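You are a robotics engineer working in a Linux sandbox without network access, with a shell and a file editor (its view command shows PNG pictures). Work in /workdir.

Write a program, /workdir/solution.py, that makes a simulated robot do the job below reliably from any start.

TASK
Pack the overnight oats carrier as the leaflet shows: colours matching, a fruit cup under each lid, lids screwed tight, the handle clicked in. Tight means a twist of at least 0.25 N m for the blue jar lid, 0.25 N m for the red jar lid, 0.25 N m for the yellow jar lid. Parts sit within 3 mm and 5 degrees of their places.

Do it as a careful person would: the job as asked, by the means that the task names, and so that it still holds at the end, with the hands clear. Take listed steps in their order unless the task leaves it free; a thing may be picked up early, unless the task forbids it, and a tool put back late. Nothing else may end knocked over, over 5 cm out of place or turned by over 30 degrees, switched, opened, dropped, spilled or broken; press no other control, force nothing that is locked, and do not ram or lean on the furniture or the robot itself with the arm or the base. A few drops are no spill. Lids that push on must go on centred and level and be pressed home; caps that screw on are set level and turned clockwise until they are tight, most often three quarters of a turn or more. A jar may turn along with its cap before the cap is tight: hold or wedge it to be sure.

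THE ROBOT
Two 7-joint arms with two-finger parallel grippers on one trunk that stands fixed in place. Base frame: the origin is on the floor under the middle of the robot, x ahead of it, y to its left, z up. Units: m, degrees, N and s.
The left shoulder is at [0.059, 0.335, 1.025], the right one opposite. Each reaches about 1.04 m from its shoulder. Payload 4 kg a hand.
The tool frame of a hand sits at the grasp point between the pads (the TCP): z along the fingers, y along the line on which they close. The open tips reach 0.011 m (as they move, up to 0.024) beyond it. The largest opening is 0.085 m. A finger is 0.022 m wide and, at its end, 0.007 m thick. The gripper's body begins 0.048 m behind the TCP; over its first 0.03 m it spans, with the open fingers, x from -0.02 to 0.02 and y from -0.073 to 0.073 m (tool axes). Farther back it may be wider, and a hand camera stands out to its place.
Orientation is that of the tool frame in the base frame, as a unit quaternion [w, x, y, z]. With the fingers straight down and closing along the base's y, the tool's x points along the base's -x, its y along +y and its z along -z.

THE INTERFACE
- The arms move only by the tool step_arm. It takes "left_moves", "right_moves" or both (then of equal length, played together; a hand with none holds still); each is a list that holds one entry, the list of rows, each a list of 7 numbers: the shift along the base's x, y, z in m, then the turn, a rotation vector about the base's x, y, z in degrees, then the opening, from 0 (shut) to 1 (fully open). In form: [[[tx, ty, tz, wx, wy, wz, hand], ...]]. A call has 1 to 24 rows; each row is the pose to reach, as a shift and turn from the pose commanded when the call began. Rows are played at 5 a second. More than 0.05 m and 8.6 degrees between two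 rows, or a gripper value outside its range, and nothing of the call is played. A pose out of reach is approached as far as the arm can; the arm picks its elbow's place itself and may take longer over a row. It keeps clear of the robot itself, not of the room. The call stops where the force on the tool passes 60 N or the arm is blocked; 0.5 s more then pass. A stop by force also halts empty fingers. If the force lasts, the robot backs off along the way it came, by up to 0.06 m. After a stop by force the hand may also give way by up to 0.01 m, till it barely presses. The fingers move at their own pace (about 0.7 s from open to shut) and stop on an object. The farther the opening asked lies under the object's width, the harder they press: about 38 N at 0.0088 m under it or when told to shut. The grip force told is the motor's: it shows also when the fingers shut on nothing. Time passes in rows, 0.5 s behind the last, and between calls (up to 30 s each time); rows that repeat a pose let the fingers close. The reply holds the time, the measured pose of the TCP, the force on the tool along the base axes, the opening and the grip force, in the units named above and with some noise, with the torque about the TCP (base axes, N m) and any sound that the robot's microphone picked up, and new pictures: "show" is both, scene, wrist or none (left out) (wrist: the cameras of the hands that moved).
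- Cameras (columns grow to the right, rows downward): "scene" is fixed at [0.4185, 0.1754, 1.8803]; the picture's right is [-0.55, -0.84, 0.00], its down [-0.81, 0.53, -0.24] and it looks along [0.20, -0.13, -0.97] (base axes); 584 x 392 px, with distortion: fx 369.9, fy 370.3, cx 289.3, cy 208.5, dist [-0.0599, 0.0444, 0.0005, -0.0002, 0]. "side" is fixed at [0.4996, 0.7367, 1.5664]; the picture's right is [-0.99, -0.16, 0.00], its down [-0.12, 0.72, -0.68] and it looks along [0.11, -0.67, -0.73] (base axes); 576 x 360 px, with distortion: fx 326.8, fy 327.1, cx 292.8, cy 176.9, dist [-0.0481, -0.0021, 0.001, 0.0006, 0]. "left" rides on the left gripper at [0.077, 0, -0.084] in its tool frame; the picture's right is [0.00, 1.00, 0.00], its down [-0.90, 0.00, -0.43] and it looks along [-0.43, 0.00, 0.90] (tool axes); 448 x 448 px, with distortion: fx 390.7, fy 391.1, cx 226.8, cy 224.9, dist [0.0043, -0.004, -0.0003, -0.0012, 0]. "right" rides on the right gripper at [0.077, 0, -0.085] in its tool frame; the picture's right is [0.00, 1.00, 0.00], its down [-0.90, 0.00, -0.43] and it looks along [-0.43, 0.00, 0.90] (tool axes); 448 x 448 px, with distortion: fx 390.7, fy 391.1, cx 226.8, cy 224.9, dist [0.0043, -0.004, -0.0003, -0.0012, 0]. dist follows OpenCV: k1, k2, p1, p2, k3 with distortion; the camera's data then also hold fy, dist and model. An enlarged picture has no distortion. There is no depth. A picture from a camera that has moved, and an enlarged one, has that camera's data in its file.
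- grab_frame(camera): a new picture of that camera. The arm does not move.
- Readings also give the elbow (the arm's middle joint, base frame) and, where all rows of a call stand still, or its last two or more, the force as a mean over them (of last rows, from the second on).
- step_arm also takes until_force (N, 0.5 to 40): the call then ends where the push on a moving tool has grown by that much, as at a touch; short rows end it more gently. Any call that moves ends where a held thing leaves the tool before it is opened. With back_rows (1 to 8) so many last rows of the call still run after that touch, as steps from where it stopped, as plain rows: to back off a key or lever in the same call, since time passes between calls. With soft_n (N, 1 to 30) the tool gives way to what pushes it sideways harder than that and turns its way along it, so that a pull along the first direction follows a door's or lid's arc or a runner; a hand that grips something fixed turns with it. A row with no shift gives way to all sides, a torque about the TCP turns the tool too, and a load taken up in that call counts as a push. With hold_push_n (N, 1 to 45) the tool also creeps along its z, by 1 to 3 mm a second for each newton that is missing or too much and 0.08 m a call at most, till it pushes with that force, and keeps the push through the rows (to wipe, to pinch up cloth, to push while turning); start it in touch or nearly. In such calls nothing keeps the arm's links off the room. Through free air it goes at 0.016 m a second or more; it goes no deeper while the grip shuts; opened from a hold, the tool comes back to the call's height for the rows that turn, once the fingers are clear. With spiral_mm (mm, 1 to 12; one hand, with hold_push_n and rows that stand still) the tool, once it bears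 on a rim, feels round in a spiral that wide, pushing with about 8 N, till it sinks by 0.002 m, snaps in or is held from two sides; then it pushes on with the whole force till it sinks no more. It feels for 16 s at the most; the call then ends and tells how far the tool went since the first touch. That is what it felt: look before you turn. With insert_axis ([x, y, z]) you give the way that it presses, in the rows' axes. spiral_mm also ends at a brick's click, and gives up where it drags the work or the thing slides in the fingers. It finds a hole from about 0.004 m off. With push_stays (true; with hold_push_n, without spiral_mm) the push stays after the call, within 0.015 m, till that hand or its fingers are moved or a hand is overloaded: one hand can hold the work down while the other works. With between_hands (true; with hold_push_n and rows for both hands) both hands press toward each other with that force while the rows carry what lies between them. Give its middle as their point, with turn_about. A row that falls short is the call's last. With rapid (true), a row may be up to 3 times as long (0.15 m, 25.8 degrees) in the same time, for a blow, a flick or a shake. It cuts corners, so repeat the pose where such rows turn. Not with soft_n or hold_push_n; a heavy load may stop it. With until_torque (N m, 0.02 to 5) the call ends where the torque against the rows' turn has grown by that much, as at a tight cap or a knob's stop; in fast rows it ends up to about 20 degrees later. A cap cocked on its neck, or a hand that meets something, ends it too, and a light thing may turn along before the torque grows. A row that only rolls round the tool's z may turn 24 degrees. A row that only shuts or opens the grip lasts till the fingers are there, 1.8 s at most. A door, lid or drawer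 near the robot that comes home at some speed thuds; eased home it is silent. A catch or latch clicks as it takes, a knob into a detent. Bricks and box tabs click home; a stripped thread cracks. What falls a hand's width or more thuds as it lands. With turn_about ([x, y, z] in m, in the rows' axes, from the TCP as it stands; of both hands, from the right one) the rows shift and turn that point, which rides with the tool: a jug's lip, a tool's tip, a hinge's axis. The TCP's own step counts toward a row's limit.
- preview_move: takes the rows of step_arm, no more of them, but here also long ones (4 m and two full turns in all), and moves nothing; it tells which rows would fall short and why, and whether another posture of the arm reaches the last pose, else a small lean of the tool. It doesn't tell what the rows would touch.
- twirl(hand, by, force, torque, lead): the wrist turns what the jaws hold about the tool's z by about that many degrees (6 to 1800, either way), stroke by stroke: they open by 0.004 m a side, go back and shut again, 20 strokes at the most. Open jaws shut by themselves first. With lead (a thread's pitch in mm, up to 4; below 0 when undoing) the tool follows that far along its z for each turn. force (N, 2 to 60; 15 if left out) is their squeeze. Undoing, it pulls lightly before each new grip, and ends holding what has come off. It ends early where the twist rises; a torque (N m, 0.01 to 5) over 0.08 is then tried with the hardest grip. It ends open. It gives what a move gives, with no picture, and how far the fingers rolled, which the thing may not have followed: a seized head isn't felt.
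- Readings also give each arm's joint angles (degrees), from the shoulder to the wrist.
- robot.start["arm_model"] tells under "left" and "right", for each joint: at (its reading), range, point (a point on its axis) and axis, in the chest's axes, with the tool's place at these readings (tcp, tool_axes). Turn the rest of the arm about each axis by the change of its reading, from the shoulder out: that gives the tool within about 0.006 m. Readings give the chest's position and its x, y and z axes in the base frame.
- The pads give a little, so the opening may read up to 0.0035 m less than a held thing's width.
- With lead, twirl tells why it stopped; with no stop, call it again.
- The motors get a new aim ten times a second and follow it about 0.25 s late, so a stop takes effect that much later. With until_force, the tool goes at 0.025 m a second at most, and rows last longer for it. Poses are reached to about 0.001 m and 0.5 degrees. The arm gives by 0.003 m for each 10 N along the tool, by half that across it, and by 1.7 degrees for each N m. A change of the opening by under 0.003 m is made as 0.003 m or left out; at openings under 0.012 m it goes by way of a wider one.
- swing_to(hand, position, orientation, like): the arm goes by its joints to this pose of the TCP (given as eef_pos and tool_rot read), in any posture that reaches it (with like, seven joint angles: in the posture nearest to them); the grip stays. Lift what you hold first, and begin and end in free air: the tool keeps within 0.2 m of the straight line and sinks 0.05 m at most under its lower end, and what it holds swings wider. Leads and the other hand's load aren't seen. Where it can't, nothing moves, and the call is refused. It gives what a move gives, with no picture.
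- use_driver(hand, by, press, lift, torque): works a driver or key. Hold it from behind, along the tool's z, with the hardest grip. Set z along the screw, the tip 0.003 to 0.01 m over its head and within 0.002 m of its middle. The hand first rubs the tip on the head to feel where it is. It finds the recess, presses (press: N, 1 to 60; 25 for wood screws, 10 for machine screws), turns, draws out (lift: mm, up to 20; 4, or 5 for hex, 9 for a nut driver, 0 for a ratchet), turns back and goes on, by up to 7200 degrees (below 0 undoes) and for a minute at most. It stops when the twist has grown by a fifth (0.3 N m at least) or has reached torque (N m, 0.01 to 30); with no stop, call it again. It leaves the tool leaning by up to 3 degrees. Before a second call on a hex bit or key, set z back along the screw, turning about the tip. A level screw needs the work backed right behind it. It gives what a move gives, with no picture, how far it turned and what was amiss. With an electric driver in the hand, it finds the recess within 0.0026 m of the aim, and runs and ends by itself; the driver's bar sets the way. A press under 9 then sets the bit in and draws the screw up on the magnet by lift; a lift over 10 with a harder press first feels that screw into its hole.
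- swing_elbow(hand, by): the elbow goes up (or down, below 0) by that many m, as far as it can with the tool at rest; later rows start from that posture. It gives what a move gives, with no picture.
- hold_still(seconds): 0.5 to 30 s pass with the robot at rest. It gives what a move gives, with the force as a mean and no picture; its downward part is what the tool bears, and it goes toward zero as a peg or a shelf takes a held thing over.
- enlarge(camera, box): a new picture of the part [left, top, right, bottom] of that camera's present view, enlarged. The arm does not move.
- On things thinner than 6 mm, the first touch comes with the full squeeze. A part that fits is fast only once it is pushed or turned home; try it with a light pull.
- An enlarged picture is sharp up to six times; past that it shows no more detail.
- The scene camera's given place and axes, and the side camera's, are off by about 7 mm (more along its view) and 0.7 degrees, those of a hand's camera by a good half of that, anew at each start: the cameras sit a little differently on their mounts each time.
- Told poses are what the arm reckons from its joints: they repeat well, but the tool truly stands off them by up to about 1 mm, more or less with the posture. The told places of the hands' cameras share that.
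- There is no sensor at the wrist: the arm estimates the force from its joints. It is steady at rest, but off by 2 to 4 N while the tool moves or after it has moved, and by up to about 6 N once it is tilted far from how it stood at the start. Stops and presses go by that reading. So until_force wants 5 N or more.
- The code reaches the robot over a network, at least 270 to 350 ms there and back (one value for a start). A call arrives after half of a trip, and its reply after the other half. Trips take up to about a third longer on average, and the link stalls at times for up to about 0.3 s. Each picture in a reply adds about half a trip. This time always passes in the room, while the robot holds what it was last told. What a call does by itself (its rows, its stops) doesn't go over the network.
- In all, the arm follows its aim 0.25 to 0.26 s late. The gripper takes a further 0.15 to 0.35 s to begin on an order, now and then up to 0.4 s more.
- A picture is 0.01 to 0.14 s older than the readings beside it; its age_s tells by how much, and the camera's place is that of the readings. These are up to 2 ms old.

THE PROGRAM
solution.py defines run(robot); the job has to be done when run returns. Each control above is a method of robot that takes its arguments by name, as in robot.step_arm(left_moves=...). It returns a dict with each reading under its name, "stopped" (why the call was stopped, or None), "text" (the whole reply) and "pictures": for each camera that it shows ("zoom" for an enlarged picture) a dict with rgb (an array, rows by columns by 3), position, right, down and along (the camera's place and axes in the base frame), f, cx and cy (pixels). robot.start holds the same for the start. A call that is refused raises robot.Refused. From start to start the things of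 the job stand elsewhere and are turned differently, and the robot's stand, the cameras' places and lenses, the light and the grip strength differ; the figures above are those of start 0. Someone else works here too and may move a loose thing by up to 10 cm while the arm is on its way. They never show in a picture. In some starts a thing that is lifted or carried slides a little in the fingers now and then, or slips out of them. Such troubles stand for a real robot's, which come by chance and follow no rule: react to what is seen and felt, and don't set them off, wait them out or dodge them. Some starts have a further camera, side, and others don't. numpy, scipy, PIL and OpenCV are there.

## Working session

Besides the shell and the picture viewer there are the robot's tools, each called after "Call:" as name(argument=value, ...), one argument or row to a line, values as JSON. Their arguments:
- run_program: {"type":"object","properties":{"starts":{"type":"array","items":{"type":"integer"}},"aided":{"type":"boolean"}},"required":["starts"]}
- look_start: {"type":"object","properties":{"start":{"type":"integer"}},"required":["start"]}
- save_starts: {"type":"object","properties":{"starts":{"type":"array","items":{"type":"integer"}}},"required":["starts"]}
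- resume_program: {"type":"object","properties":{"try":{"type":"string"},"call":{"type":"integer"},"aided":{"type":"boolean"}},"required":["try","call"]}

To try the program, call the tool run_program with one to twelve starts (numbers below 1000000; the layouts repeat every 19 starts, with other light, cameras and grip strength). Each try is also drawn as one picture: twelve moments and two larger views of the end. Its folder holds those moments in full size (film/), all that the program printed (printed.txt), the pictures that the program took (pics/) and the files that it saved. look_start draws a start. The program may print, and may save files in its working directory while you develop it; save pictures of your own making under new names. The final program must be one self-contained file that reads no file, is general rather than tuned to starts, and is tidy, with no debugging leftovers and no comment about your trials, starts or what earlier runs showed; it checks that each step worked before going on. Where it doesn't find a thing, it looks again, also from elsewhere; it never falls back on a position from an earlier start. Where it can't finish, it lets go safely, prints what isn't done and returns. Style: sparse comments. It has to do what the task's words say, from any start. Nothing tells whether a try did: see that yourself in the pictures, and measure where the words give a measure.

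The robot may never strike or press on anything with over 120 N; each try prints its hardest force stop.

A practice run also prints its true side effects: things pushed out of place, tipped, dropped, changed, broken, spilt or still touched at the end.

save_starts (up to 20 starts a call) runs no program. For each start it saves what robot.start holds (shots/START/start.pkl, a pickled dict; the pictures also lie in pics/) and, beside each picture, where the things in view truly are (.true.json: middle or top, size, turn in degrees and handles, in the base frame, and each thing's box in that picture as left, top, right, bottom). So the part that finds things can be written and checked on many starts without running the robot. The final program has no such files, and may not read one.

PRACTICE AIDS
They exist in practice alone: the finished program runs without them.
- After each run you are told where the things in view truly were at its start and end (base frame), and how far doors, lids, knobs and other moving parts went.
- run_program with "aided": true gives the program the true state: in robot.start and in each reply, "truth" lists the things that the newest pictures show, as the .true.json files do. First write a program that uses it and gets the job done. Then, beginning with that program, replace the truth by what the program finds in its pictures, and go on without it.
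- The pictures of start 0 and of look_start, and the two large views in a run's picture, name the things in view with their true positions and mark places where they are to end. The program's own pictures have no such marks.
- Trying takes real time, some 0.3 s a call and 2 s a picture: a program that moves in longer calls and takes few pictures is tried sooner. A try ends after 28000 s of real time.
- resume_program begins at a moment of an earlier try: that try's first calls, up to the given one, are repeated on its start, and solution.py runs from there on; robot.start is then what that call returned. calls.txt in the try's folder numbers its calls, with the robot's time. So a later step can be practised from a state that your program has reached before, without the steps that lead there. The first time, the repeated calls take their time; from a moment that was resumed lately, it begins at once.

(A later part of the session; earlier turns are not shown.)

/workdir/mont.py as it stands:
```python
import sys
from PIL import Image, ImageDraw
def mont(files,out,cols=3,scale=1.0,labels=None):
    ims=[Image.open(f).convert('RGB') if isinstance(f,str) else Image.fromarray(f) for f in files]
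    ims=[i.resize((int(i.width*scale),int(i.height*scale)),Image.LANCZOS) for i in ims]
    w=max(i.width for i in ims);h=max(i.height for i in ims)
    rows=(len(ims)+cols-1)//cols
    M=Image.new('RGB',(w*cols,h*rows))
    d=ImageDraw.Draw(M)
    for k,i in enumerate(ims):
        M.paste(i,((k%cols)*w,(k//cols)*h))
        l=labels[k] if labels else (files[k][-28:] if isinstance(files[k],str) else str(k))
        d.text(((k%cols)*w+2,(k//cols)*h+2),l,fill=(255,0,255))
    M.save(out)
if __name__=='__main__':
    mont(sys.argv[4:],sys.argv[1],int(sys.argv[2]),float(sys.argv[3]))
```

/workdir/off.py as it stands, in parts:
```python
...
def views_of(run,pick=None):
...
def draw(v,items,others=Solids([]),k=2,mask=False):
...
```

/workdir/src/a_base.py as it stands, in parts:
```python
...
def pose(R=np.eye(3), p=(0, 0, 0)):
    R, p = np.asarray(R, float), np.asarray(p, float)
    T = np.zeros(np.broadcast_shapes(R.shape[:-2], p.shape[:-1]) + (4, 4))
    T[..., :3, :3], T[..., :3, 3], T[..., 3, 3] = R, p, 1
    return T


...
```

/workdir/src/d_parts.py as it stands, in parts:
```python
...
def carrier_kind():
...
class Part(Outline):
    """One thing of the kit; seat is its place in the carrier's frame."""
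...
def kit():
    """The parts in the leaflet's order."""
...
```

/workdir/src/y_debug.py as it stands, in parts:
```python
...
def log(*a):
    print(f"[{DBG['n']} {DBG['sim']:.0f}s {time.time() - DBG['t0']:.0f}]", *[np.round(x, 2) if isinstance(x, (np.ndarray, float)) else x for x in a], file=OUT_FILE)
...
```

```bash
cd /workdir; grep -v "  aim " runs/016_start12/out.txt | sed -n '/SNAP pack blue spoon/,$p' | cut -c1-190 | head -150
```

```text
[45 83s 129] SNAP pack blue spoon
[49 107s 156] inspect blue spoon v22 share 0.88 n 104 w 2 [ 715.1 -248.3  804.8] tilt 0.0 yaw 0.6 err [ 0.1  1.7 -1.2] 0
[49 107s 156]    seated 329.25 -6.62 0.51
[49 107s 156] plan blue spoon right target 0 of 1 cost 1.17 pick 0.58 g 0.0 [  0.    -7.   100.12] 30.0
[51 113s 164] pick blue spoon v23 share 0.42 n 24 w 1 [ 714.2 -248.1  804.8] tilt 0.1 yaw 0.5 err [-0.8  1.9 -1.2] 0
[52 118s 167]     step_arm right {'until_force': 9} F [ 0.   1.2 -0.5] T [-0.08 -0.04  0.02] gap 12.9 
[53 119s 171] gripped 6.0 30.1 [ 0.3  1.1 -0.5]
[55 121s 177]    align 329.26 0.64
[61 137s 211] track carrier v25 share 0.81 n 128 w 1 [660.7   0.8 770.3] tilt 0.0 yaw 0.1 err [-0.3  0.8 -0.7] 0
[61 137s 211] register carrier v26 share 0.89 n 406 w 1 [661.5   0.3 771.1] tilt 0.0 yaw 0.1 err [0.5 0.3 0.1] 0
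[61 137s 211] hold blue spoon v25 share 0.71 n 98 w 2 [684.6  77.4 888.1] tilt 0.5 yaw -2.1 err [-0.4  0.4  2.1] 1
[61 137s 211] hold blue spoon v26 share 0.71 n 98 w 2 [684.6  77.4 888.1] tilt 0.5 yaw -2.1 err [-0.4  0.4  2.1] 1
[61 137s 211]    hold change [-0.27 -0.61 -3.18  1.42  0.07  1.94] 6.0
[61 137s 211]    align 38.82 2.25
[64 139s 217] track carrier v27 share 0.75 n 138 w 1 [660.4   0.6 770.4] tilt 0.0 yaw 0.0 err [-0.6  0.6 -0.6] 0
[64 139s 217] register carrier v28 share 0.90 n 396 w 1 [661.3   0.3 771. ] tilt 0.0 yaw 0.1 err [0.3 0.3 0. ] 0
[64 139s 217] hold blue spoon v27 share 0.63 n 85 w 2 [683.7  78.3 852.8] tilt 1.1 yaw -0.6 err [-0.3  0.3  4.8] 0
[64 139s 217] hold blue spoon v28 share 0.63 n 85 w 2 [683.7  78.3 852.8] tilt 1.1 yaw -0.6 err [-0.3  0.3  4.8] 0
[64 139s 217]    hold change [-2.05  0.31 -2.72 -0.09 -0.87  0.71] 6.0
[64 139s 217]    align 3.53 1.25
[67 141s 222] track carrier v29 share 0.76 n 141 w 1 [660.5   0.8 770.5] tilt 0.0 yaw 0.0 err [-0.5  0.8 -0.5] 0
[67 141s 222] register carrier v30 share 0.90 n 396 w 1 [661.3   0.3 771. ] tilt 0.0 yaw 0.1 err [0.3 0.3 0. ] 0
[67 141s 222] hold blue spoon v29 share 0.61 n 84 w 2 [683.8  78.1 850.2] tilt 0.4 yaw 1.4 err [-0.2  1.1  5.2] 1
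[67 141s 222] hold blue spoon v30 share 0.61 n 84 w 2 [683.8  78.1 850.2] tilt 0.4 yaw 1.4 err [-0.2  1.1  5.2] 1
[67 141s 225] slid blue spoon v29 share 0.62 n 86 w 2 [683.8  78.2 849.6] tilt 0.2 yaw -0.4 err [-0.2  1.2  4.6] 1
[67 141s 225]    hold change [-0.29  0.3  -0.23 -0.9  -0.22 -0.96] 6.0
[67 141s 225]    align 1.27 1.45
[68 150s 246]     step_arm right {'until_force': 7} F [0.  1.5 1. ] T [-0.32  0.07 -0.03] gap 6.0 stopped in row 21 (right hand): touch
[68 150s 246]    descent blue spoon left 5.59 xy [0.22 0.31]
[70 152s 253]    align 0.58 0.25
[74 156s 261] track carrier v32 share 0.81 n 139 w 1 [661.    0.6 770.3] tilt 0.0 yaw -0.0 err [-0.   0.6 -0.7] 0
[74 156s 261] register carrier v33 share 0.90 n 409 w 1 [661.6   0.2 770.9] tilt 0.0 yaw -0.0 err [ 0.6  0.2 -0.1] 0
[74 156s 261] hold blue spoon v32 share 0.69 n 95 w 2 [683.4  79.1 881.3] tilt 1.0 yaw -1.0 err [-0.6  1.1  2.3] 1
[74 156s 261] hold blue spoon v33 share 0.69 n 95 w 2 [683.4  79.1 881.3] tilt 1.0 yaw -1.0 err [-0.6  1.1  2.3] 1
[74 156s 261]    hold change [ 2.39 -0.44  2.34  0.96  1.    0.45] 6.0
[74 156s 261]    align 32.17 1.43
[77 158s 268] track carrier v34 share 0.80 n 146 w 1 [660.9   0.7 770.4] tilt 0.0 yaw 0.0 err [-0.1  0.7 -0.6] 0
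[77 158s 268] register carrier v35 share 0.89 n 396 w 1 [661.5   0.2 770.9] tilt 0.0 yaw -0.0 err [ 0.5  0.2 -0.1] 0
[77 158s 268] hold blue spoon v34 share 0.58 n 81 w 2 [683.4  78.6 850.8] tilt 0.7 yaw 0.9 err [-0.6  0.6  3.8] 0
[77 158s 268] hold blue spoon v35 share 0.58 n 81 w 2 [683.4  78.6 850.8] tilt 0.7 yaw 0.9 err [-0.6  0.6  3.8] 0
[77 158s 270] slid blue spoon v34 share 0.63 n 87 w 2 [683.5  78.5 851.2] tilt 0.9 yaw -0.2 err [-0.5  0.5  4.2] 0
[77 158s 270]    hold change [-1.64  0.22 -1.45 -0.65 -0.64 -0.63] 6.0
[77 158s 270]    align 1.43 1.1
[78 166s 286]     step_arm right {'until_force': 7} F [0.7 1.4 0.2] T [-0.14  0.21  0.16] gap 6.0 stopped in row 22 (right hand): touch
[78 166s 286]    descent blue spoon left 4.51 xy [0.5  0.32]
[79 184s 358]     step_arm right {'hold_push_n': 10, 'spiral_mm': 3, 'insert_axis': [0, 0, -1]} F [-0.2  4.1  5.5] T [0.09 0.17 0.08] gap 6.0 the right tool went since the first touch: [0.00
[79 184s 358]    spiral blue spoon left 4.01 xy [ 1.3  -1.48]
[81 185s 363]    align 8.66 0.06
[85 189s 371] track carrier v37 share 0.43 n 74 w 1 [661.5   0.8 770.4] tilt 0.0 yaw -0.3 err [ 0.5  6.8 -0.6] 0
[85 189s 371] track carrier v37 share 0.81 n 128 w 1 [661.   -4.7 770.3] tilt 0.0 yaw -0.7 err [-0.   1.3 -0.7] 0
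[85 189s 371] register carrier v38 share 0.89 n 390 w 1 [661.4  -5.6 771. ] tilt 0.0 yaw -0.7 err [ 0.4  0.4 -0. ] 0
[85 189s 371] hold blue spoon v37 share 0.70 n 97 w 2 [684.1  79.  882.2] tilt 1.1 yaw -2.3 err [0.1 1.  2.2] 1
[85 189s 371] hold blue spoon v38 share 0.70 n 97 w 2 [684.1  79.  882.2] tilt 1.1 yaw -2.3 err [0.1 1.  2.2] 1
[85 189s 371]    hold change [ 1.73 -0.4   1.51  1.44  0.97  1.81] 6.0
[85 189s 371]    align 33.76 1.93
[88 191s 378] track carrier v39 share 0.77 n 141 w 1 [661.2  -5.  770.4] tilt 0.0 yaw -0.7 err [ 0.2  1.  -0.6] 0
[88 191s 378] register carrier v40 share 0.89 n 380 w 1 [661.4  -5.6 771. ] tilt 0.0 yaw -0.7 err [0.4 0.4 0. ] 0
[88 191s 378] hold blue spoon v39 share 0.63 n 88 w 2 [685.4  72.5 850. ] tilt 0.9 yaw -2.0 err [0.4 0.5 2. ] 0
[88 191s 378] hold blue spoon v40 share 0.63 n 88 w 2 [685.4  72.5 850. ] tilt 0.9 yaw -2.0 err [0.4 0.5 2. ] 0
[88 191s 378]    hold change [-0.8   0.67 -0.71 -0.02 -0.7   1.51] 6.0
[88 191s 378]    align 1.04 1.59
[89 197s 393]     step_arm right {'until_force': 7} F [-0.6 -1.2  0.7] T [ 0.02 -0.02  0.06] gap 6.0 stopped in row 21 (right hand): touch
[89 197s 393]    descent blue spoon left 3.33 xy [0.13 0.52]
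[90 215s 445]     step_arm right {'hold_push_n': 10, 'spiral_mm': 3, 'insert_axis': [0, 0, -1]} F [-0.2  3.5  6. ] T [ 0.22  0.13 -0.09] gap 6.0 the right tool went since the first touch: [0
[90 215s 445]    spiral blue spoon left 2.93 xy [ 0.63 -1.78]
[93 218s 456] track carrier v41 share 0.77 n 198 w 1 [661.8  -5.5 770.3] tilt 0.0 yaw -1.2 err [-0.2  1.5 -0.7] 0
[93 218s 456] verify blue spoon v41 share 0.63 n 31 w 1 [686.4  72.1 814.4] tilt 1.1 yaw 0.4 err [-0.6  2.1  2.4] 0
[93 218s 456]    seated 1.01 3.06 1.9
[103 250s 499] track carrier v44 share 0.86 n 954 w 3 [661.9  -5.4 770.6] tilt 0.0 yaw -1.2 err [-0.1  1.6 -0.4] 0
[103 250s 499] verify blue spoon v44 share 0.67 n 109 w 3 [686.8  71.7 812.3] tilt 1.0 yaw 0.9 err [-0.2  1.7  0.3] 0
[103 250s 499]    seated 0.61 0.72 2.25
[103 250s 499] SNAP pack red spoon
[107 256s 509] inspect red spoon v46 share 0.86 n 101 w 2 [ 715.  -303.4  805.5] tilt 0.0 yaw 0.8 err [-0.   1.6 -0.5] 0
[107 256s 509]    seated 299.08 -6.04 2.01
[107 256s 509] plan red spoon right target 0 of 1 cost 0.84 pick 0.5 g 0.0 [  0.    -4.79 101.16] 20.0
[109 259s 513] pick red spoon v47 share 0.73 n 38 w 1 [ 714.5 -302.6  805.5] tilt 0.3 yaw 0.5 err [-0.5  2.4 -0.5] 0
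[110 264s 518]     step_arm right {'until_force': 9} F [ 0.   0.2 -0.2] T [ 0.08 -0.03  0.12] gap 12.3 
[111 265s 521] gripped 6.0 30.2 [-0.1  0.1  0. ]
[113 267s 527]    align 297.75 1.63
[118 277s 546] track carrier v49 share 0.74 n 250 w 1 [661.7  -5.5 770.4] tilt 0.0 yaw -1.2 err [-0.3  1.5 -0.6] 0
[118 277s 546] register carrier v50 share 0.84 n 362 w 1 [662.   -6.3 771. ] tilt 0.0 yaw -1.3 err [0.  0.7 0. ] 0
[118 277s 546] hold red spoon v49 share 0.76 n 104 w 2 [684.9  -5.6 886.3] tilt 1.8 yaw 0.3 err [-0.1  2.4  1.3] 0
[118 277s 546] hold red spoon v50 share 0.76 n 104 w 2 [684.9  -5.6 886.3] tilt 1.8 yaw 0.3 err [-0.1  2.4  1.3] 0
[118 277s 546]    hold change [ 1.4  -0.14 -2.21 -0.38  1.84 -1.27] 6.0
[118 277s 546]    align 37.08 2.36
[121 279s 553] track carrier v51 share 0.81 n 270 w 1 [661.6  -5.6 770.6] tilt 0.0 yaw -1.2 err [-0.4  1.4 -0.4] 0
[121 279s 553] register carrier v52 share 0.83 n 348 w 1 [661.7  -6.6 770.9] tilt 0.0 yaw -1.3 err [-0.3  0.4 -0.1] 0
[121 279s 553] hold red spoon v51 share 0.63 n 88 w 2 [685.4  -5.  842.8] tilt 1.8 yaw 2.9 err [-0.6  3.  -5.2] 2
[121 279s 553] hold red spoon v52 share 0.63 n 88 w 2 [685.4  -5.  842.8] tilt 1.8 yaw 2.9 err [-0.6  3.  -5.2] 2
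[121 279s 553]    hold change [ 3.19  0.12  6.24 -1.87  1.61 -3.57] 6.0
[121 279s 553]    align 7.21 4.44
[124 282s 560] track carrier v53 share 0.83 n 275 w 1 [661.5  -5.5 770.5] tilt 0.0 yaw -1.2 err [-0.5  1.5 -0.5] 0
[124 282s 560] register carrier v54 share 0.84 n 352 w 1 [661.7  -6.6 770.9] tilt 0.0 yaw -1.3 err [-0.3  0.4 -0.1] 0
[124 282s 560] hold red spoon v53 share 0.70 n 95 w 2 [684.4  -5.6 853. ] tilt 1.0 yaw 1.4 err [-0.6  4.4 -2. ] 4
[124 282s 560] hold red spoon v54 share 0.70 n 95 w 2 [684.4  -5.6 853. ] tilt 1.0 yaw 1.4 err [-0.6  4.4 -2. ] 4
[124 282s 560]    hold change [-0.92 -0.02 -2.85 -0.75  0.93 -2.48] 6.0
[124 282s 560]    align 3.87 2.78
[127 284s 564] track carrier v55 share 0.78 n 256 w 1 [661.1  -5.1 770.5] tilt 0.0 yaw -1.2 err [-0.9  1.9 -0.5] 0
[127 284s 564] register carrier v56 share 0.80 n 340 w 1 [661.7  -6.6 770.9] tilt 0.0 yaw -1.3 err [-0.3  0.4 -0.1] 0
[127 284s 564] hold red spoon v55 share 0.59 n 83 w 2 [683.6  -7.4 842.7] tilt 1.9 yaw -0.1 err [-0.4  2.6 -8.3] 4
[127 284s 564] hold red spoon v56 share 0.59 n 83 w 2 [683.6  -7.4 842.7] tilt 1.9 yaw -0.1 err [-0.4  2.6 -8.3] 4
[127 284s 565] slid red spoon v55 share 0.69 n 96 w 2 [683.3 -10.  854.9] tilt 8.4 yaw -1.6 err [-0.7 -0.   3.9] 4
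[127 284s 565]    hold change [ 2.32  0.04  6.09 -0.4  -1.91 -1.12] 6.0
[127 284s 565]    align 7.93 2.18
[130 287s 573] track carrier v57 share 0.82 n 266 w 1 [661.6  -5.4 770.5] tilt 0.0 yaw -1.2 err [-0.4  1.6 -0.5] 0
[130 287s 573] register carrier v58 share 0.79 n 338 w 1 [661.7  -6.5 770.9] tilt 0.0 yaw -1.3 err [-0.3  0.5 -0.1] 0
[130 287s 573] hold red spoon v57 share 0.58 n 81 w 2 [684.2  -4.1 846.6] tilt 1.7 yaw 1.1 err [  0.2   3.9 -11.4] 2
[130 287s 573] hold red spoon v58 share 0.58 n 81 w 2 [684.2  -4.1 846.6] tilt 1.7 yaw 1.1 err [  0.2   3.9 -11.4] 2
[130 287s 574] slid red spoon v57 share 0.76 n 102 w 2 [684.   -4.4 859.9] tilt 0.5 yaw 1.6 err [0.  3.6 1.9] 2
[130 287s 574]    hold change [-4.58 -0.15 -9.12 -0.77  0.19 -2.5 ] 6.0
[130 287s 574]    align 10.54 2.85
[133 291s 582] track carrier v59 share 0.82 n 267 w 1 [661.6  -5.6 770.4] tilt 0.0 yaw -1.2 err [-0.4  1.4 -0.6] 0
[133 291s 582] register carrier v60 share 0.81 n 340 w 1 [661.7  -6.6 770.9] tilt 0.0 yaw -1.3 err [-0.3  0.4 -0.1] 0
[133 291s 582] hold red spoon v59 share 0.65 n 89 w 2 [684.7  -7.6 849. ] tilt 4.0 yaw 2.6 err [-0.3  1.4  1. ] 3
[133 291s 582] hold red spoon v60 share 0.65 n 89 w 2 [684.7  -7.6 849. ] tilt 4.0 yaw 2.6 err [-0.3  1.4  1. ] 3
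[133 291s 582]    hold change [-1.33  0.29  1.23 -1.87 -3.7  -3.32] 6.0
[133 291s 582]    align 5.04 5.59
[136 293s 587] track carrier v61 share 0.82 n 280 w 1 [661.8  -5.7 770.5] tilt 0.0 yaw -1.2 err [-0.2  1.3 -0.5] 0
[136 293s 587] register carrier v62 share 0.81 n 340 w 1 [661.7  -6.6 770.9] tilt 0.0 yaw -1.3 err [-0.3  0.4 -0.1] 0
[136 293s 587] TROUBLE red spoon it could not be lined up
[137 293s 589]    align 0.41 0.37
[141 298s 600] track carrier v64 share 0.85 n 284 w 1 [661.6  -5.4 770.5] tilt 0.0 yaw -1.2 err [-0.4  1.6 -0.5] 0
[141 298s 600] register carrier v65 share 0.84 n 366 w 1 [661.5  -6.6 770.8] tilt 0.0 yaw -1.3 err [-0.5  0.4 -0.2] 0
[141 298s 600] hold red spoon v64 share 0.79 n 104 w 2 [684.8  -6.5 885. ] tilt 1.2 yaw 0.7 err [-0.2  1.5  2. ] 1
[141 298s 600] hold red spoon v65 share 0.79 n 104 w 2 [684.8  -6.5 885. ] tilt 1.2 yaw 0.7 err [-0.2  1.5  2. ] 1
[141 298s 600]    hold change [ 1.02 -0.24 -1.15 -0.59  1.12 -1.95] 6.0
[141 298s 600]    align 35.59 2.33
[144 301s 607] track carrier v66 share 0.83 n 280 w 1 [661.7  -5.7 770.4] tilt 0.0 yaw -1.2 err [-0.3  1.3 -0.6] 0
[144 301s 607] register carrier v67 share 0.84 n 352 w 1 [661.5  -6.5 770.8] tilt 0.0 yaw -1.3 err [-0.5  0.5 -0.2] 0
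[144 301s 607] hold red spoon v66 share 0.65 n 88 w 2 [684.8  -6.1 846.5] tilt 2.7 yaw 0.9 err [-0.2  0.9 -0.5] 0
[144 301s 607] hold red spoon v67 share 0.65 n 88 w 2 [684.8  -6.1 846.5] tilt 2.7 yaw 0.9 err [-0.2  0.9 -0.5] 0
[144 301s 607]    hold change [-1.7   0.64  2.39 -1.44 -2.69 -1.78] 6.0
[144 301s 607]    align 3.82 3.45
[147 303s 613] track carrier v68 share 0.84 n 285 w 1 [661.6  -5.4 770.5] tilt 0.0 yaw -1.2 err [-0.4  1.6 -0.5] 0
[147 303s 613] register carrier v69 share 0.82 n 342 w 1 [661.5  -6.5 770.8] tilt 0.0 yaw -1.3 err [-0.5  0.5 -0.2] 0
[147 303s 613] hold red spoon v68 share 0.67 n 89 w 2 [684.5  -6.7 849.7] tilt 0.3 yaw 0.8 err [-0.5  1.3  0.7] 2
[147 303s 613] hold red spoon v69 share 0.67 n 89 w 2 [684.5  -6.7 849.7] tilt 0.3 yaw 0.8 err [-0.5  1.3  0.7] 2
[147 303s 613]    hold change [ 0.25 -0.04 -0.47 -0.57 -0.1  -2.  ] 6.0
[147 303s 613]    align 1.02 2.04
[150 305s 619] track carrier v70 share 0.83 n 282 w 1 [661.4  -5.7 770.3] tilt 0.0 yaw -1.2 err [-0.6  1.3 -0.7] 0
[150 305s 619] register carrier v71 share 0.82 n 346 w 1 [661.5  -6.5 770.8] tilt 0.0 yaw -1.3 err [-0.5  0.5 -0.2] 0
[150 305s 619] hold red spoon v70 share 0.69 n 92 w 2 [684.6  -6.  849.5] tilt 1.0 yaw 1.0 err [-0.4  1.   0.5] 2
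[150 305s 619] hold red spoon v71 share 0.69 n 92 w 2 [684.6  -6.  849.5] tilt 1.0 yaw 1.0 err [-0.4  1.   0.5] 2
[150 305s 619]    hold change [ 1.14 -0.15 -0.64 -0.39  1.19 -2.25] 6.0
[150 305s 619]    align 1.04 2.47
[153 307s 623] track carrier v72 share 0.84 n 281 w 1 [661.7  -5.6 770.5] tilt 0.0 yaw -1.2 err [-0.3  1.4 -0.5] 0
[153 307s 623] register carrier v73 share 0.83 n 348 w 1 [661.5  -6.5 770.8] tilt 0.0 yaw -1.3 err [-0.5  0.5 -0.2] 0
[153 307s 623] hold red spoon v72 share 0.67 n 88 w 2 [684.8  -5.3 848.1] tilt 0.2 yaw 0.5 err [-0.2  1.7  0.1] 1
[153 307s 623] hold red spoon v73 share 0.67 n 88 w 2 [684.8  -5.3 848.1] tilt 0.2 yaw 0.5 err [-0.2  1.7  0.1] 1
[153 307s 623]    hold change [-0.41 -0.    0.68 -0.52  0.26 -1.71] 6.0
```

View /workdir/runs/016_start12/film.png

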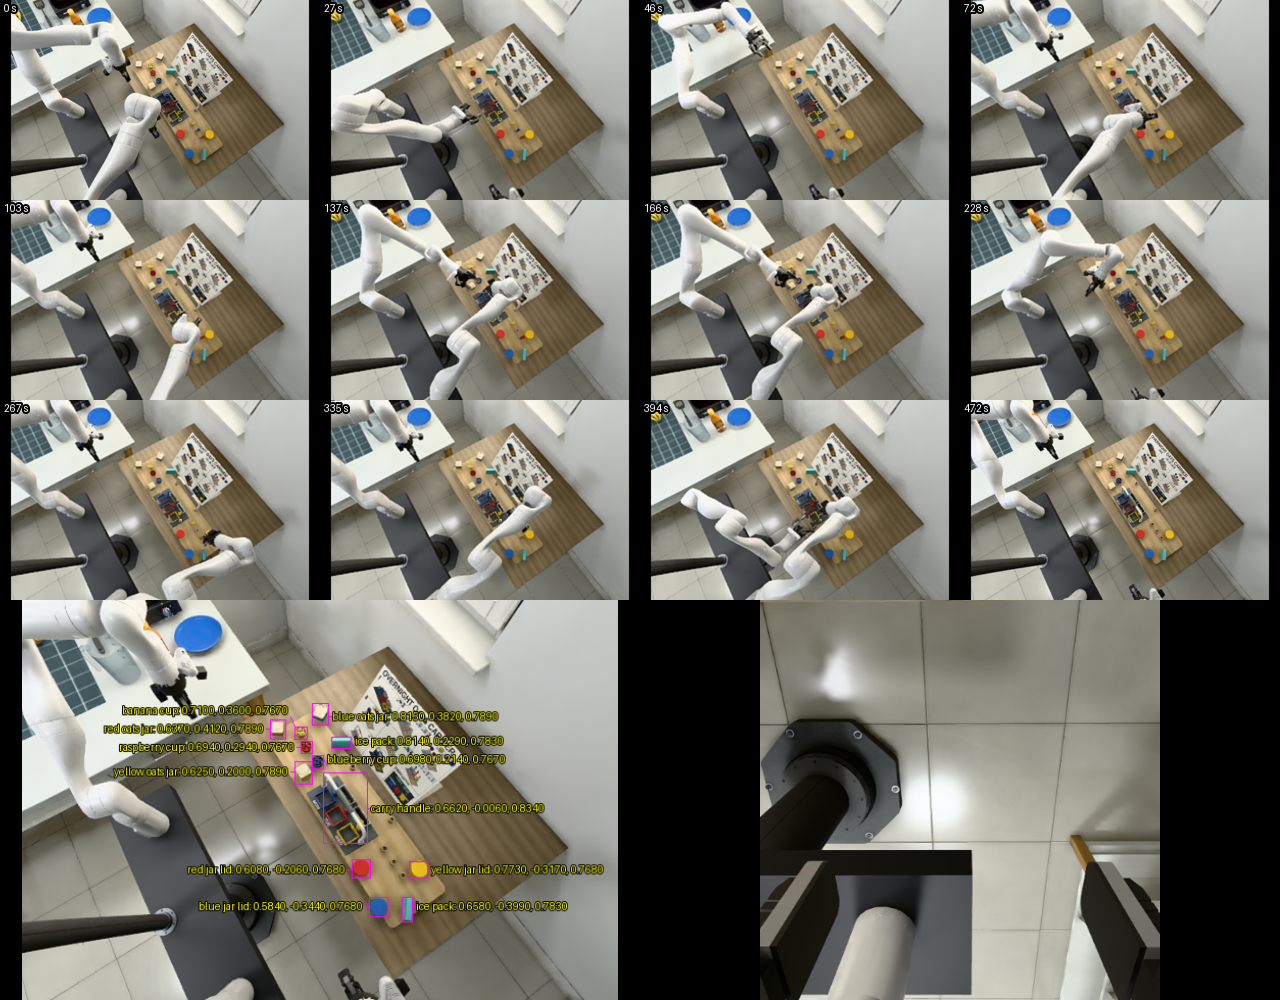

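```bash
cd /workdir && cat vz.py off.py | head -80; python3 vz.py 3 420 0.075 "spoon" "hold inspect pick" 016_start12:22,23,27,28,51,52
```

```text
"vz.py cols size radius name what run:view ... ; crops round a part"
from off import *
P={p.name:p for p in kit()}; P['carrier']=Part('carrier',carrier_kind())
ims=[];lab=[]; size=int(sys.argv[2]); r=float(sys.argv[3])
for a in sys.argv[6:]:
    run,idx=a.split(':'); idx=[int(i) for i in idx.split(',')]
    V,arms,tr=views_of(run,idx)
    for i in idx:
        v=V[i]; F=[(n,T) for what,n,T in v.log['fits'] if sys.argv[4] in n and what in sys.argv[5]]
        n,T=F[0]; c=place(T,P[n].kind.centre[None])[0]
        m=crop(v,c,r,draw(v,[(P[n],T)],k=4),size,4)
        if m is not None: ims.append(m); lab.append(f'{run} v{i}')
mont(ims,'v/a.png',int(sys.argv[1]),1,lab)
import pickle,sys,glob,time,json
exec(''.join(l for f in sorted(glob.glob('src/[a-e]*.py')) for l in open(f) if '#DBG' not in l))
from mont import mont
np.set_printoptions(suppress=True,linewidth=200,precision=2)
class FA:
    def __init__(s): s.mount=np.eye(4); s.cast=np.zeros(2)
def views_of(run,pick=None):
    D=pickle.load(open(f'runs/{run}/log.pkl','rb')); arms={h:FA() for h in HANDS}; V=[]
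    for l in D['log']: arms[l['hand']].mount=l['mount']
    for i,l in enumerate(D['log']):
        if pick is not None and i not in pick: V.append(None); continue
        pic=dict(l['pic'])
        if isinstance(pic['rgb'],bytes): pic['rgb']=cv2.imdecode(np.frombuffer(pic['rgb'],np.uint8),1)
        a=arms[l['hand']]; a.pose=l['tool']; a.gap=l['gap']; v=View(pic,a); v.log=l; v.hand=l['hand']; v.index=i; V.append(v)
    return V,arms,D['truth']
def draw(v,items,others=Solids([]),k=2,mask=False):
    im=cv2.resize(v.rgb.astype(np.uint8),None,fx=k,fy=k,interpolation=cv2.INTER_CUBIC)
    if mask: cv2.drawContours(im,[c*k for c in cv2.findContours(1-v.clear,cv2.RETR_LIST,cv2.CHAIN_APPROX_NONE)[0]],-1,(0,255,255),1)
    for sh,T in items:
        e=v.visible(sh,T,sum((o.opaque.at(U) for o,U in items if o is not sh),others))
        if len(e):
            n,f,w,s=v.match(e,.0015,sh.on_hand); p=v.project(e[:,POINT])[0]
            for a,b,c in zip(p,f,w): cv2.circle(im,tuple(((a+.5)*k).astype(int)),1,(0,255,0) if c>0 and norm(a-b)*s<.0006+.9*s else (255,0,255),-1)
    return im
def crop(v,c,r=.06,im=None,size=220,k=1):
    px,d=v.project(np.array([c],float)); px=px[0]; h=v.f*r/d[0]
    if d[0]<.03 or not(0<px[0]<v.size[0] and 0<px[1]<v.size[1]): return None
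    im=v.rgb.astype(np.uint8) if im is None else im
    s=size/(2*h*k); M=np.array([[s,0,size/2-s*px[0]*k],[0,s,size/2-s*px[1]*k]])
    return cv2.warpAffine(im,M,(size,size),flags=cv2.INTER_CUBIC if s>1 else cv2.INTER_AREA)
def truth_of(p,tr):
    key={'jar':'oats','pack':'ice'}.get(p.name.split()[-1],p.name.split()[-1]); c=p.name.split()[0]
    c={'blue':'blue','red':'rasp','yellow':'banana'}[c] if key=='cup' else '' if key in('ice','handle') else c
    L=[t for t in tr if key in t['name'] and t['name'].startswith(c)]
    return min(L,key=lambda t:norm(t['centre']-p.middle) if p.pose is not None else 0) if L else None
def box_centre(p):
    h=p.kind.hull; return place(p.pose,((h.min(0)+h.max(0))/2)[None])[0]
```

View /workdir/v/a.png

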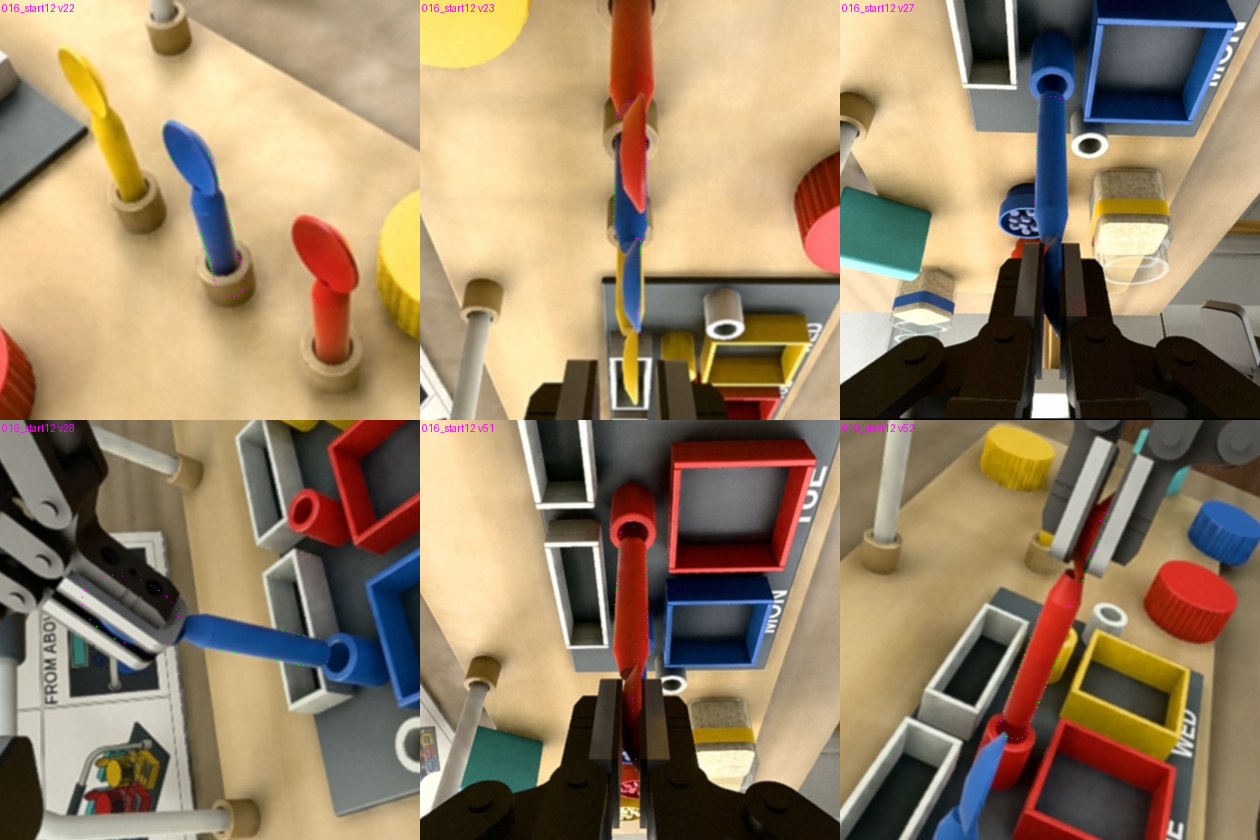

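```bash
cd /workdir && f(){ grep -v "  aim " runs/$1/out.txt | sed -n "/$2/,\$p" | grep -v -E "register|track" | awk '!(/ hold .* v[0-9]+ share/ && prev~/ hold .* v[0-9]+ share/){print} {prev=$0}' | cut -c1-170 | sed 's/stopped in row/row/; s/(right hand)//; s/(left hand)//'; }; echo 12; f 016_start12 "SNAP pack handle" | head -40; echo 3;  f 016_start3 "SNAP pack handle" | head -60; echo 13; f 016_start13 "SNAP pack handle" | head -24
```

```text
12
[214 405s 832] SNAP pack handle
[219 415s 847] inspect handle v106 share 0.69 n 271 w 2 [799.9   0.8 827.7] tilt 0.0 yaw 0.2 err [-0.1  0.8  1.7] 0
[219 415s 847]    seated 138.62 -4.43 1.39
[219 415s 847] plan handle left target 0 of 1 cost 1.22 pick 0.74 g 0.22 [ -3.86   4.1  145.6 ] 27.99
[221 418s 851] pick handle v107 share 0.75 n 120 w 1 [799.7  -0.1 827.5] tilt 0.5 yaw 0.3 err [-0.3 -0.1  1.5] 0
[222 423s 857]     step_arm left {'until_force': 9} F [ 0.3 -0.1  0.4] T [0.04 0.09 0.3 ] gap 27.6 
[223 424s 860] gripped 20.1 25.6 [ 0.4 -0.1  0.9]
[225 426s 866]    align 137.95 2.0
[231 441s 895] hold handle v109 share 0.41 n 120 w 1 [661.3  -5.6 897.8] tilt 1.0 yaw -1.2 err [-0.7  0.4 -0.2] 1
[231 441s 898] slid handle v109 share 0.41 n 121 w 1 [661.3  -5.6 897.8] tilt 1.0 yaw -1.2 err [-0.7  0.4 -0.2] 1
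[231 441s 898]    hold change [ 0.42 -1.91  0.57  0.89  0.38  0.01] 19.5
[231 441s 898]    align 33.88 0.97
[234 446s 908] hold handle v111 share 0.39 n 124 w 1 [661.8  -6.2 864.6] tilt 0.1 yaw -1.1 err [-0.2 -0.2 -0.4] 1
[234 446s 911] slid handle v111 share 0.39 n 126 w 1 [662.1  -5.4 864.7] tilt 0.8 yaw -1.3 err [ 0.1  0.6 -0.3] 1
[234 446s 911]    hold change [ 0.02  0.07  0.21 -0.09  0.06 -0.02] 19.5
[234 446s 911]    align 0.94 0.07
[235 455s 929]     step_arm left {'until_force': 7} F [-0.2 -0.2  3.7] T [ 0.31 -0.01  0.28] gap 19.5 
[235 455s 929]    descent handle left 1.6 xy [ 0.09 -0.94]
[238 458s 937] verify handle v113 share 0.71 n 114 w 1 [662.5  -6.9 833.5] tilt 0.3 yaw -1.1 err [ 0.5 -0.9 -0.5] 0
[238 458s 937]    seated 0.97 1.55 0.27
[238 458s 937] SNAP fasten handle
[238 458s 937] TROUBLE handle it is out of reach
[238 458s 937] SNAP fasten handle
[238 458s 937] TROUBLE handle it is out of reach
[238 458s 937] SNAP fasten handle
[238 458s 937] TROUBLE handle it is out of reach
[238 458s 937] SNAP fasten handle
[238 458s 937] TROUBLE handle it is out of reach
[238 458s 937] SNAP fasten handle
[238 458s 937] TROUBLE handle it is out of reach
[238 458s 937] SNAP fasten handle
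[238 458s 937] TROUBLE handle it is out of reach
[238 458s 937] SNAP fasten handle
[238 458s 937] TROUBLE handle it is out of reach
[238 458s 937] SNAP fasten handle
[238 458s 937] TROUBLE handle it is out of reach
[238 458s 937] SNAP fasten handle
[238 458s 937] TROUBLE handle it is out of reach
[238 458s 937] STOPPED the handle could not be packed
3
[173 388s 803] SNAP pack handle
[182 416s 843] inspect handle v77 share 0.60 n 363 w 3 [800.9 100.1 826.1] tilt 0.0 yaw 0.1 err [0.9 0.1 0.1] 0
[182 416s 843] moved? handle 0.6 605.0
[182 416s 844] locate handle  share 0.60 n 366 w 3 [800.9 100.1 826.1] tilt 0.0 yaw 0.1 err [0.9 0.1 0.1] 0
[182 416s 844]    seated 138.87 -6.44 1.91
[182 416s 844] plan handle left target 0 of 1 cost 0.91 pick 0.43 g 0.22 [ -3.86   4.1  145.6 ] 27.99
[185 428s 857] pick handle v78 share 0.82 n 131 w 1 [800.4 100.9 826. ] tilt 0.5 yaw -0.3 err [0.4 0.9 0. ] 0
[186 433s 864]     step_arm left {'until_force': 9} F [2.2 0.2 1.9] T [0.03 0.45 0.04] gap 27.2 
[187 435s 868] gripped 19.5 32.9 [2.1 0.1 2. ]
[189 436s 873]    align 138.3 1.69
[195 451s 906] hold handle v80 share 0.47 n 151 w 1 [661.6  85.5 899.1] tilt 1.4 yaw -1.3 err [-0.4 -1.5 -0.9] 0
[195 451s 909] slid handle v80 share 0.44 n 142 w 1 [661.5  85.8 900.2] tilt 1.0 yaw -1.5 err [-0.5 -1.2  0.2] 0
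[195 451s 909]    hold change [-0.07 -1.23 -0.15  0.52  1.54 -0.12] 19.5
[195 451s 909]    align 35.08 1.51
[198 456s 921] hold handle v82 share 0.45 n 149 w 1 [661.8  88.  864.2] tilt 0.4 yaw -2.1 err [-0.2 -1.  -0.8] 1
[198 456s 924] slid handle v82 share 0.45 n 148 w 1 [661.5  87.8 865.5] tilt 0.4 yaw -2.0 err [-0.5 -1.2  0.5] 1
[198 456s 924]    hold change [ 0.08  0.59  0.14 -0.26 -0.73  0.09] 19.5
[198 456s 924]    align 1.29 0.51
[199 465s 942]     step_arm left {'until_force': 7} F [ 0.6 -0.9  4.1] T [ 0.23  0.31 -0.06] gap 19.5 
[199 465s 942]    descent handle left 1.29 xy [ 0.34 -0.77]
[202 469s 951] verify handle v84 share 0.72 n 116 w 1 [662.   87.5 832.7] tilt 0.3 yaw -1.8 err [ 0.  -0.5 -1.3] 0
[202 469s 951]    seated 0.08 0.41 0.34
[202 469s 951] SNAP fasten handle
[205 481s 967]    over left [ 0.68  0.   83.04 20.18]
[206 481s 968] over handle v85 share 0.69 n 147 w 1 [661.9  87.8 832.9] tilt 0.2 yaw -1.7 err [-0.1 -0.2 -1.1] 0
[207 485s 977]     step_arm left {'until_force': 7} F [1.6 0.2 1.8] T [0.02 0.26 0.05] gap 0.0 row 16 : touch
[207 485s 977] touched [0.89 0.13 1.48]
[208 488s 988]     step_arm left {'hold_push_n': 10} F [ 0.3  1.1 10. ] T [0.06 0.31 0.11] gap 0.0 
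[208 488s 988] pressed 10 [ 1.09 -0.37  1.28] ['stopped', 'text', 'time', 'left_eef_pos', 'left_tool_rot', 'left_ft_force', 'left_ft_torque', 'left_finger_gap', 'left_fin
[209 491s 998]     step_arm left {'hold_push_n': 20} F [-1.1  2.3 19.8] T [0.12 0.33 0.01] gap 0.0 heard: snap
[209 491s 998] pressed 20 [0.59 0.13 0.08] 
[210 494s 1006]     step_arm left {'hold_push_n': 30} F [-4.5  4.1 30. ] T [0.18 0.41 0.  ] gap 0.0 
[210 494s 1006] pressed 30 [ 0.69  0.03 -0.02] 
[211 497s 1016]     step_arm left {'hold_push_n': 45} F [-6.9  5.1 44.6] T [ 0.22  0.38 -0.02] gap 0.0 
[211 497s 1016] pressed 45 [ 0.69 -0.07 -0.12] 
[216 506s 1032] verify handle v87 share 0.57 n 211 w 2 [662.1  87.7 832.9] tilt 0.2 yaw -1.9 err [ 0.1  0.7 -0.1] 0
[216 506s 1032]    seated 0.21 0.29 0.19
[216 506s 1032] FASTENED handle False True 0.29
[216 506s 1032] TROUBLE handle it is not fast yet
[216 506s 1032] SNAP fasten handle
[217 509s 1037]    over left [ 0.68  0.   83.14 20.11]
[218 509s 1038] over handle v88 share 0.67 n 141 w 1 [662.4  87.6 832.7] tilt 0.1 yaw -1.7 err [ 0.4  0.6 -0.3] 0
[219 514s 1047]     step_arm left {'until_force': 7} F [-0.2  0.   2.6] T [0.1  0.03 0.19] gap 0.0 row 16 : touch
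[219 514s 1047] touched [-0.1  -0.55  0.02]
[220 517s 1057]     step_arm left {'hold_push_n': 10} F [-1.2  0.7  9.8] T [0.08 0.08 0.18] gap 0.0 
[220 517s 1057] pressed 10 [-0.3  -0.65 -0.08] ['stopped', 'text', 'time', 'left_eef_pos', 'left_tool_rot', 'left_ft_force', 'left_ft_torque', 'left_finger_gap', 'left_fi
[221 520s 1067]     step_arm left {'hold_push_n': 20} F [-4.8  2.  20.3] T [0.18 0.15 0.18] gap 0.0 
[221 520s 1067] pressed 20 [-0.3  -0.55 -0.08] 
[222 523s 1077]     step_arm left {'hold_push_n': 30} F [-7.3  3.4 30.6] T [0.23 0.21 0.17] gap 0.0 
[222 523s 1077] pressed 30 [-0.1  -0.65 -0.18] 
[223 526s 1086]     step_arm left {'hold_push_n': 45} F [-10.1   4.6  45.5] T [0.21 0.24 0.16] gap 0.0 
[223 526s 1086] pressed 45 [ 0.   -0.75 -0.38] 
[228 534s 1103] verify handle v90 share 0.60 n 222 w 2 [662.8  87.3 833.1] tilt 0.3 yaw -1.9 err [-0.2  0.3  0.1] 0
[228 534s 1103]    seated 0.2 0.35 0.31
[228 534s 1103] FASTENED handle False True 0.35
[228 534s 1103] TROUBLE handle it is not fast yet
[228 534s 1103] SNAP fasten handle
[229 538s 1108]    over left [ 0.68  0.   83.34 20.16]
[230 538s 1109] over handle v91 share 0.66 n 141 w 1 [662.9  87.6 832.7] tilt 0.1 yaw -1.6 err [-0.1  0.6 -0.3] 0
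[231 543s 1117]     step_arm left {'until_force': 7} F [1.1 0.2 1.7] T [0.04 0.28 0.09] gap 0.0 row 16 : touch
13
[148 315s 595] SNAP pack handle
[153 329s 616] inspect handle v66 share 0.71 n 269 w 2 [800.1  49.9 826.7] tilt 0.0 yaw 0.0 err [ 0.1 -0.1  0.7] 0
[153 329s 616]    seated 138.12 -6.38 0.02
[153 329s 616] plan handle left target 0 of 1 cost 1.03 pick 0.54 g 0.22 [ -3.86   4.1  145.6 ] 27.99
[155 334s 624] pick handle v67 share 0.82 n 130 w 1 [800.   49.4 826.6] tilt 0.3 yaw 0.2 err [-0.  -0.6  0.6] 0
[156 339s 631]     step_arm left {'until_force': 9} F [ 0.4 -0.2  1.8] T [ 0.22 -0.13 -0.09] gap 27.3 
[157 341s 635] gripped 19.7 32.6 [-0.2 -1.   1.5]
[159 342s 641]    align 138.28 0.31
[165 358s 677] hold handle v69 share 0.37 n 113 w 1 [661.8  51.9 898.1] tilt 1.3 yaw 0.6 err [-0.2 -0.1 -0.9] 0
[165 358s 679] slid handle v69 share 0.38 n 117 w 1 [661.8  51.7 898.1] tilt 1.3 yaw 0.6 err [-0.2 -0.3 -0.9] 0
[165 358s 679]    hold change [ 2.08 -1.12  0.62  0.47  0.96 -0.18] 19.7
[165 358s 679]    align 33.91 1.33
[168 363s 692] hold handle v71 share 0.34 n 107 w 1 [661.5  51.3 864.6] tilt 0.3 yaw 0.0 err [-0.5 -0.7 -1.4] 1
[168 363s 695] slid handle v71 share 0.34 n 107 w 1 [661.5  51.2 864.6] tilt 0.3 yaw 0.1 err [-0.5 -0.8 -1.4] 1
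[168 363s 695]    hold change [ 0.42  0.58 -0.02 -0.26  0.14  0.09] 19.7
[168 363s 695] TROUBLE handle it has slid in the fingers
[169 363s 703]    align 0.89 0.26
[173 370s 710] hold handle v74 share 0.39 n 118 w 1 [660.7  51.4 899.3] tilt 0.1 yaw 0.0 err [-0.3 -0.6 -0.7] 1
[173 370s 712] slid handle v74 share 0.39 n 120 w 1 [660.6  51.4 899.3] tilt 0.1 yaw 0.1 err [-0.4 -0.6 -0.7] 1
[173 370s 712]    hold change [ 0.11  0.4   0.05 -0.17  0.03  0.06] 19.7
[173 370s 712]    align 34.87 0.18
[176 374s 724] hold handle v76 share 0.32 n 101 w 1 [661.3  51.3 864.1] tilt 0.3 yaw 0.1 err [ 0.3 -0.7 -0.9] 1
[176 374s 727] slid handle v76 share 0.32 n 101 w 1 [661.3  51.4 864.1] tilt 0.2 yaw 0.1 err [ 0.3 -0.6 -0.9] 1
[176 374s 727]    hold change [ 0.31  0.22 -0.11 -0.11  0.13  0.03] 19.7
```

```bash
cd /workdir && cat > vf.py <<'EOF'
"vf.py cols size name what run:view ... ; whole views with the fit drawn"
from off import *
P={p.name:p for p in kit()}; P['carrier']=Part('carrier',carrier_kind())
ims=[];lab=[]; size=int(sys.argv[2])
for a in sys.argv[5:]:
    run,idx=a.split(':'); idx=[int(i) for i in idx.split(',')]
    V,arms,tr=views_of(run,idx)
    for i in idx:
        v=V[i]; F=[(P[n],T) for what,n,T in v.log['fits'] if sys.argv[3] in n and what in sys.argv[4]][:1]
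        ims.append(cv2.resize(draw(v,F,k=1),(size,size),interpolation=cv2.INTER_AREA)); lab.append(f'{run} v{i}')
        print(i,v.size,v.f,v.eye,v.pose[:3,2])
mont(ims,'v/a.png',int(sys.argv[1]),1,lab)
EOF
python3 vf.py 2 600 handle hold 016_start13:71,72 016_start3:82,83
```

```text
71 [448 448] 390.9 [0.64 0.15 0.98] [ 0.24 -0.72 -0.65]
72 [448 448] 390.9 [ 0.45 -0.07  1.04] [ 0.66  0.39 -0.64]
82 [448 448] 390.9 [0.64 0.2  0.99] [ 0.23 -0.73 -0.64]
83 [448 448] 390.9 [ 0.44 -0.04  1.04] [ 0.66  0.39 -0.64]
```

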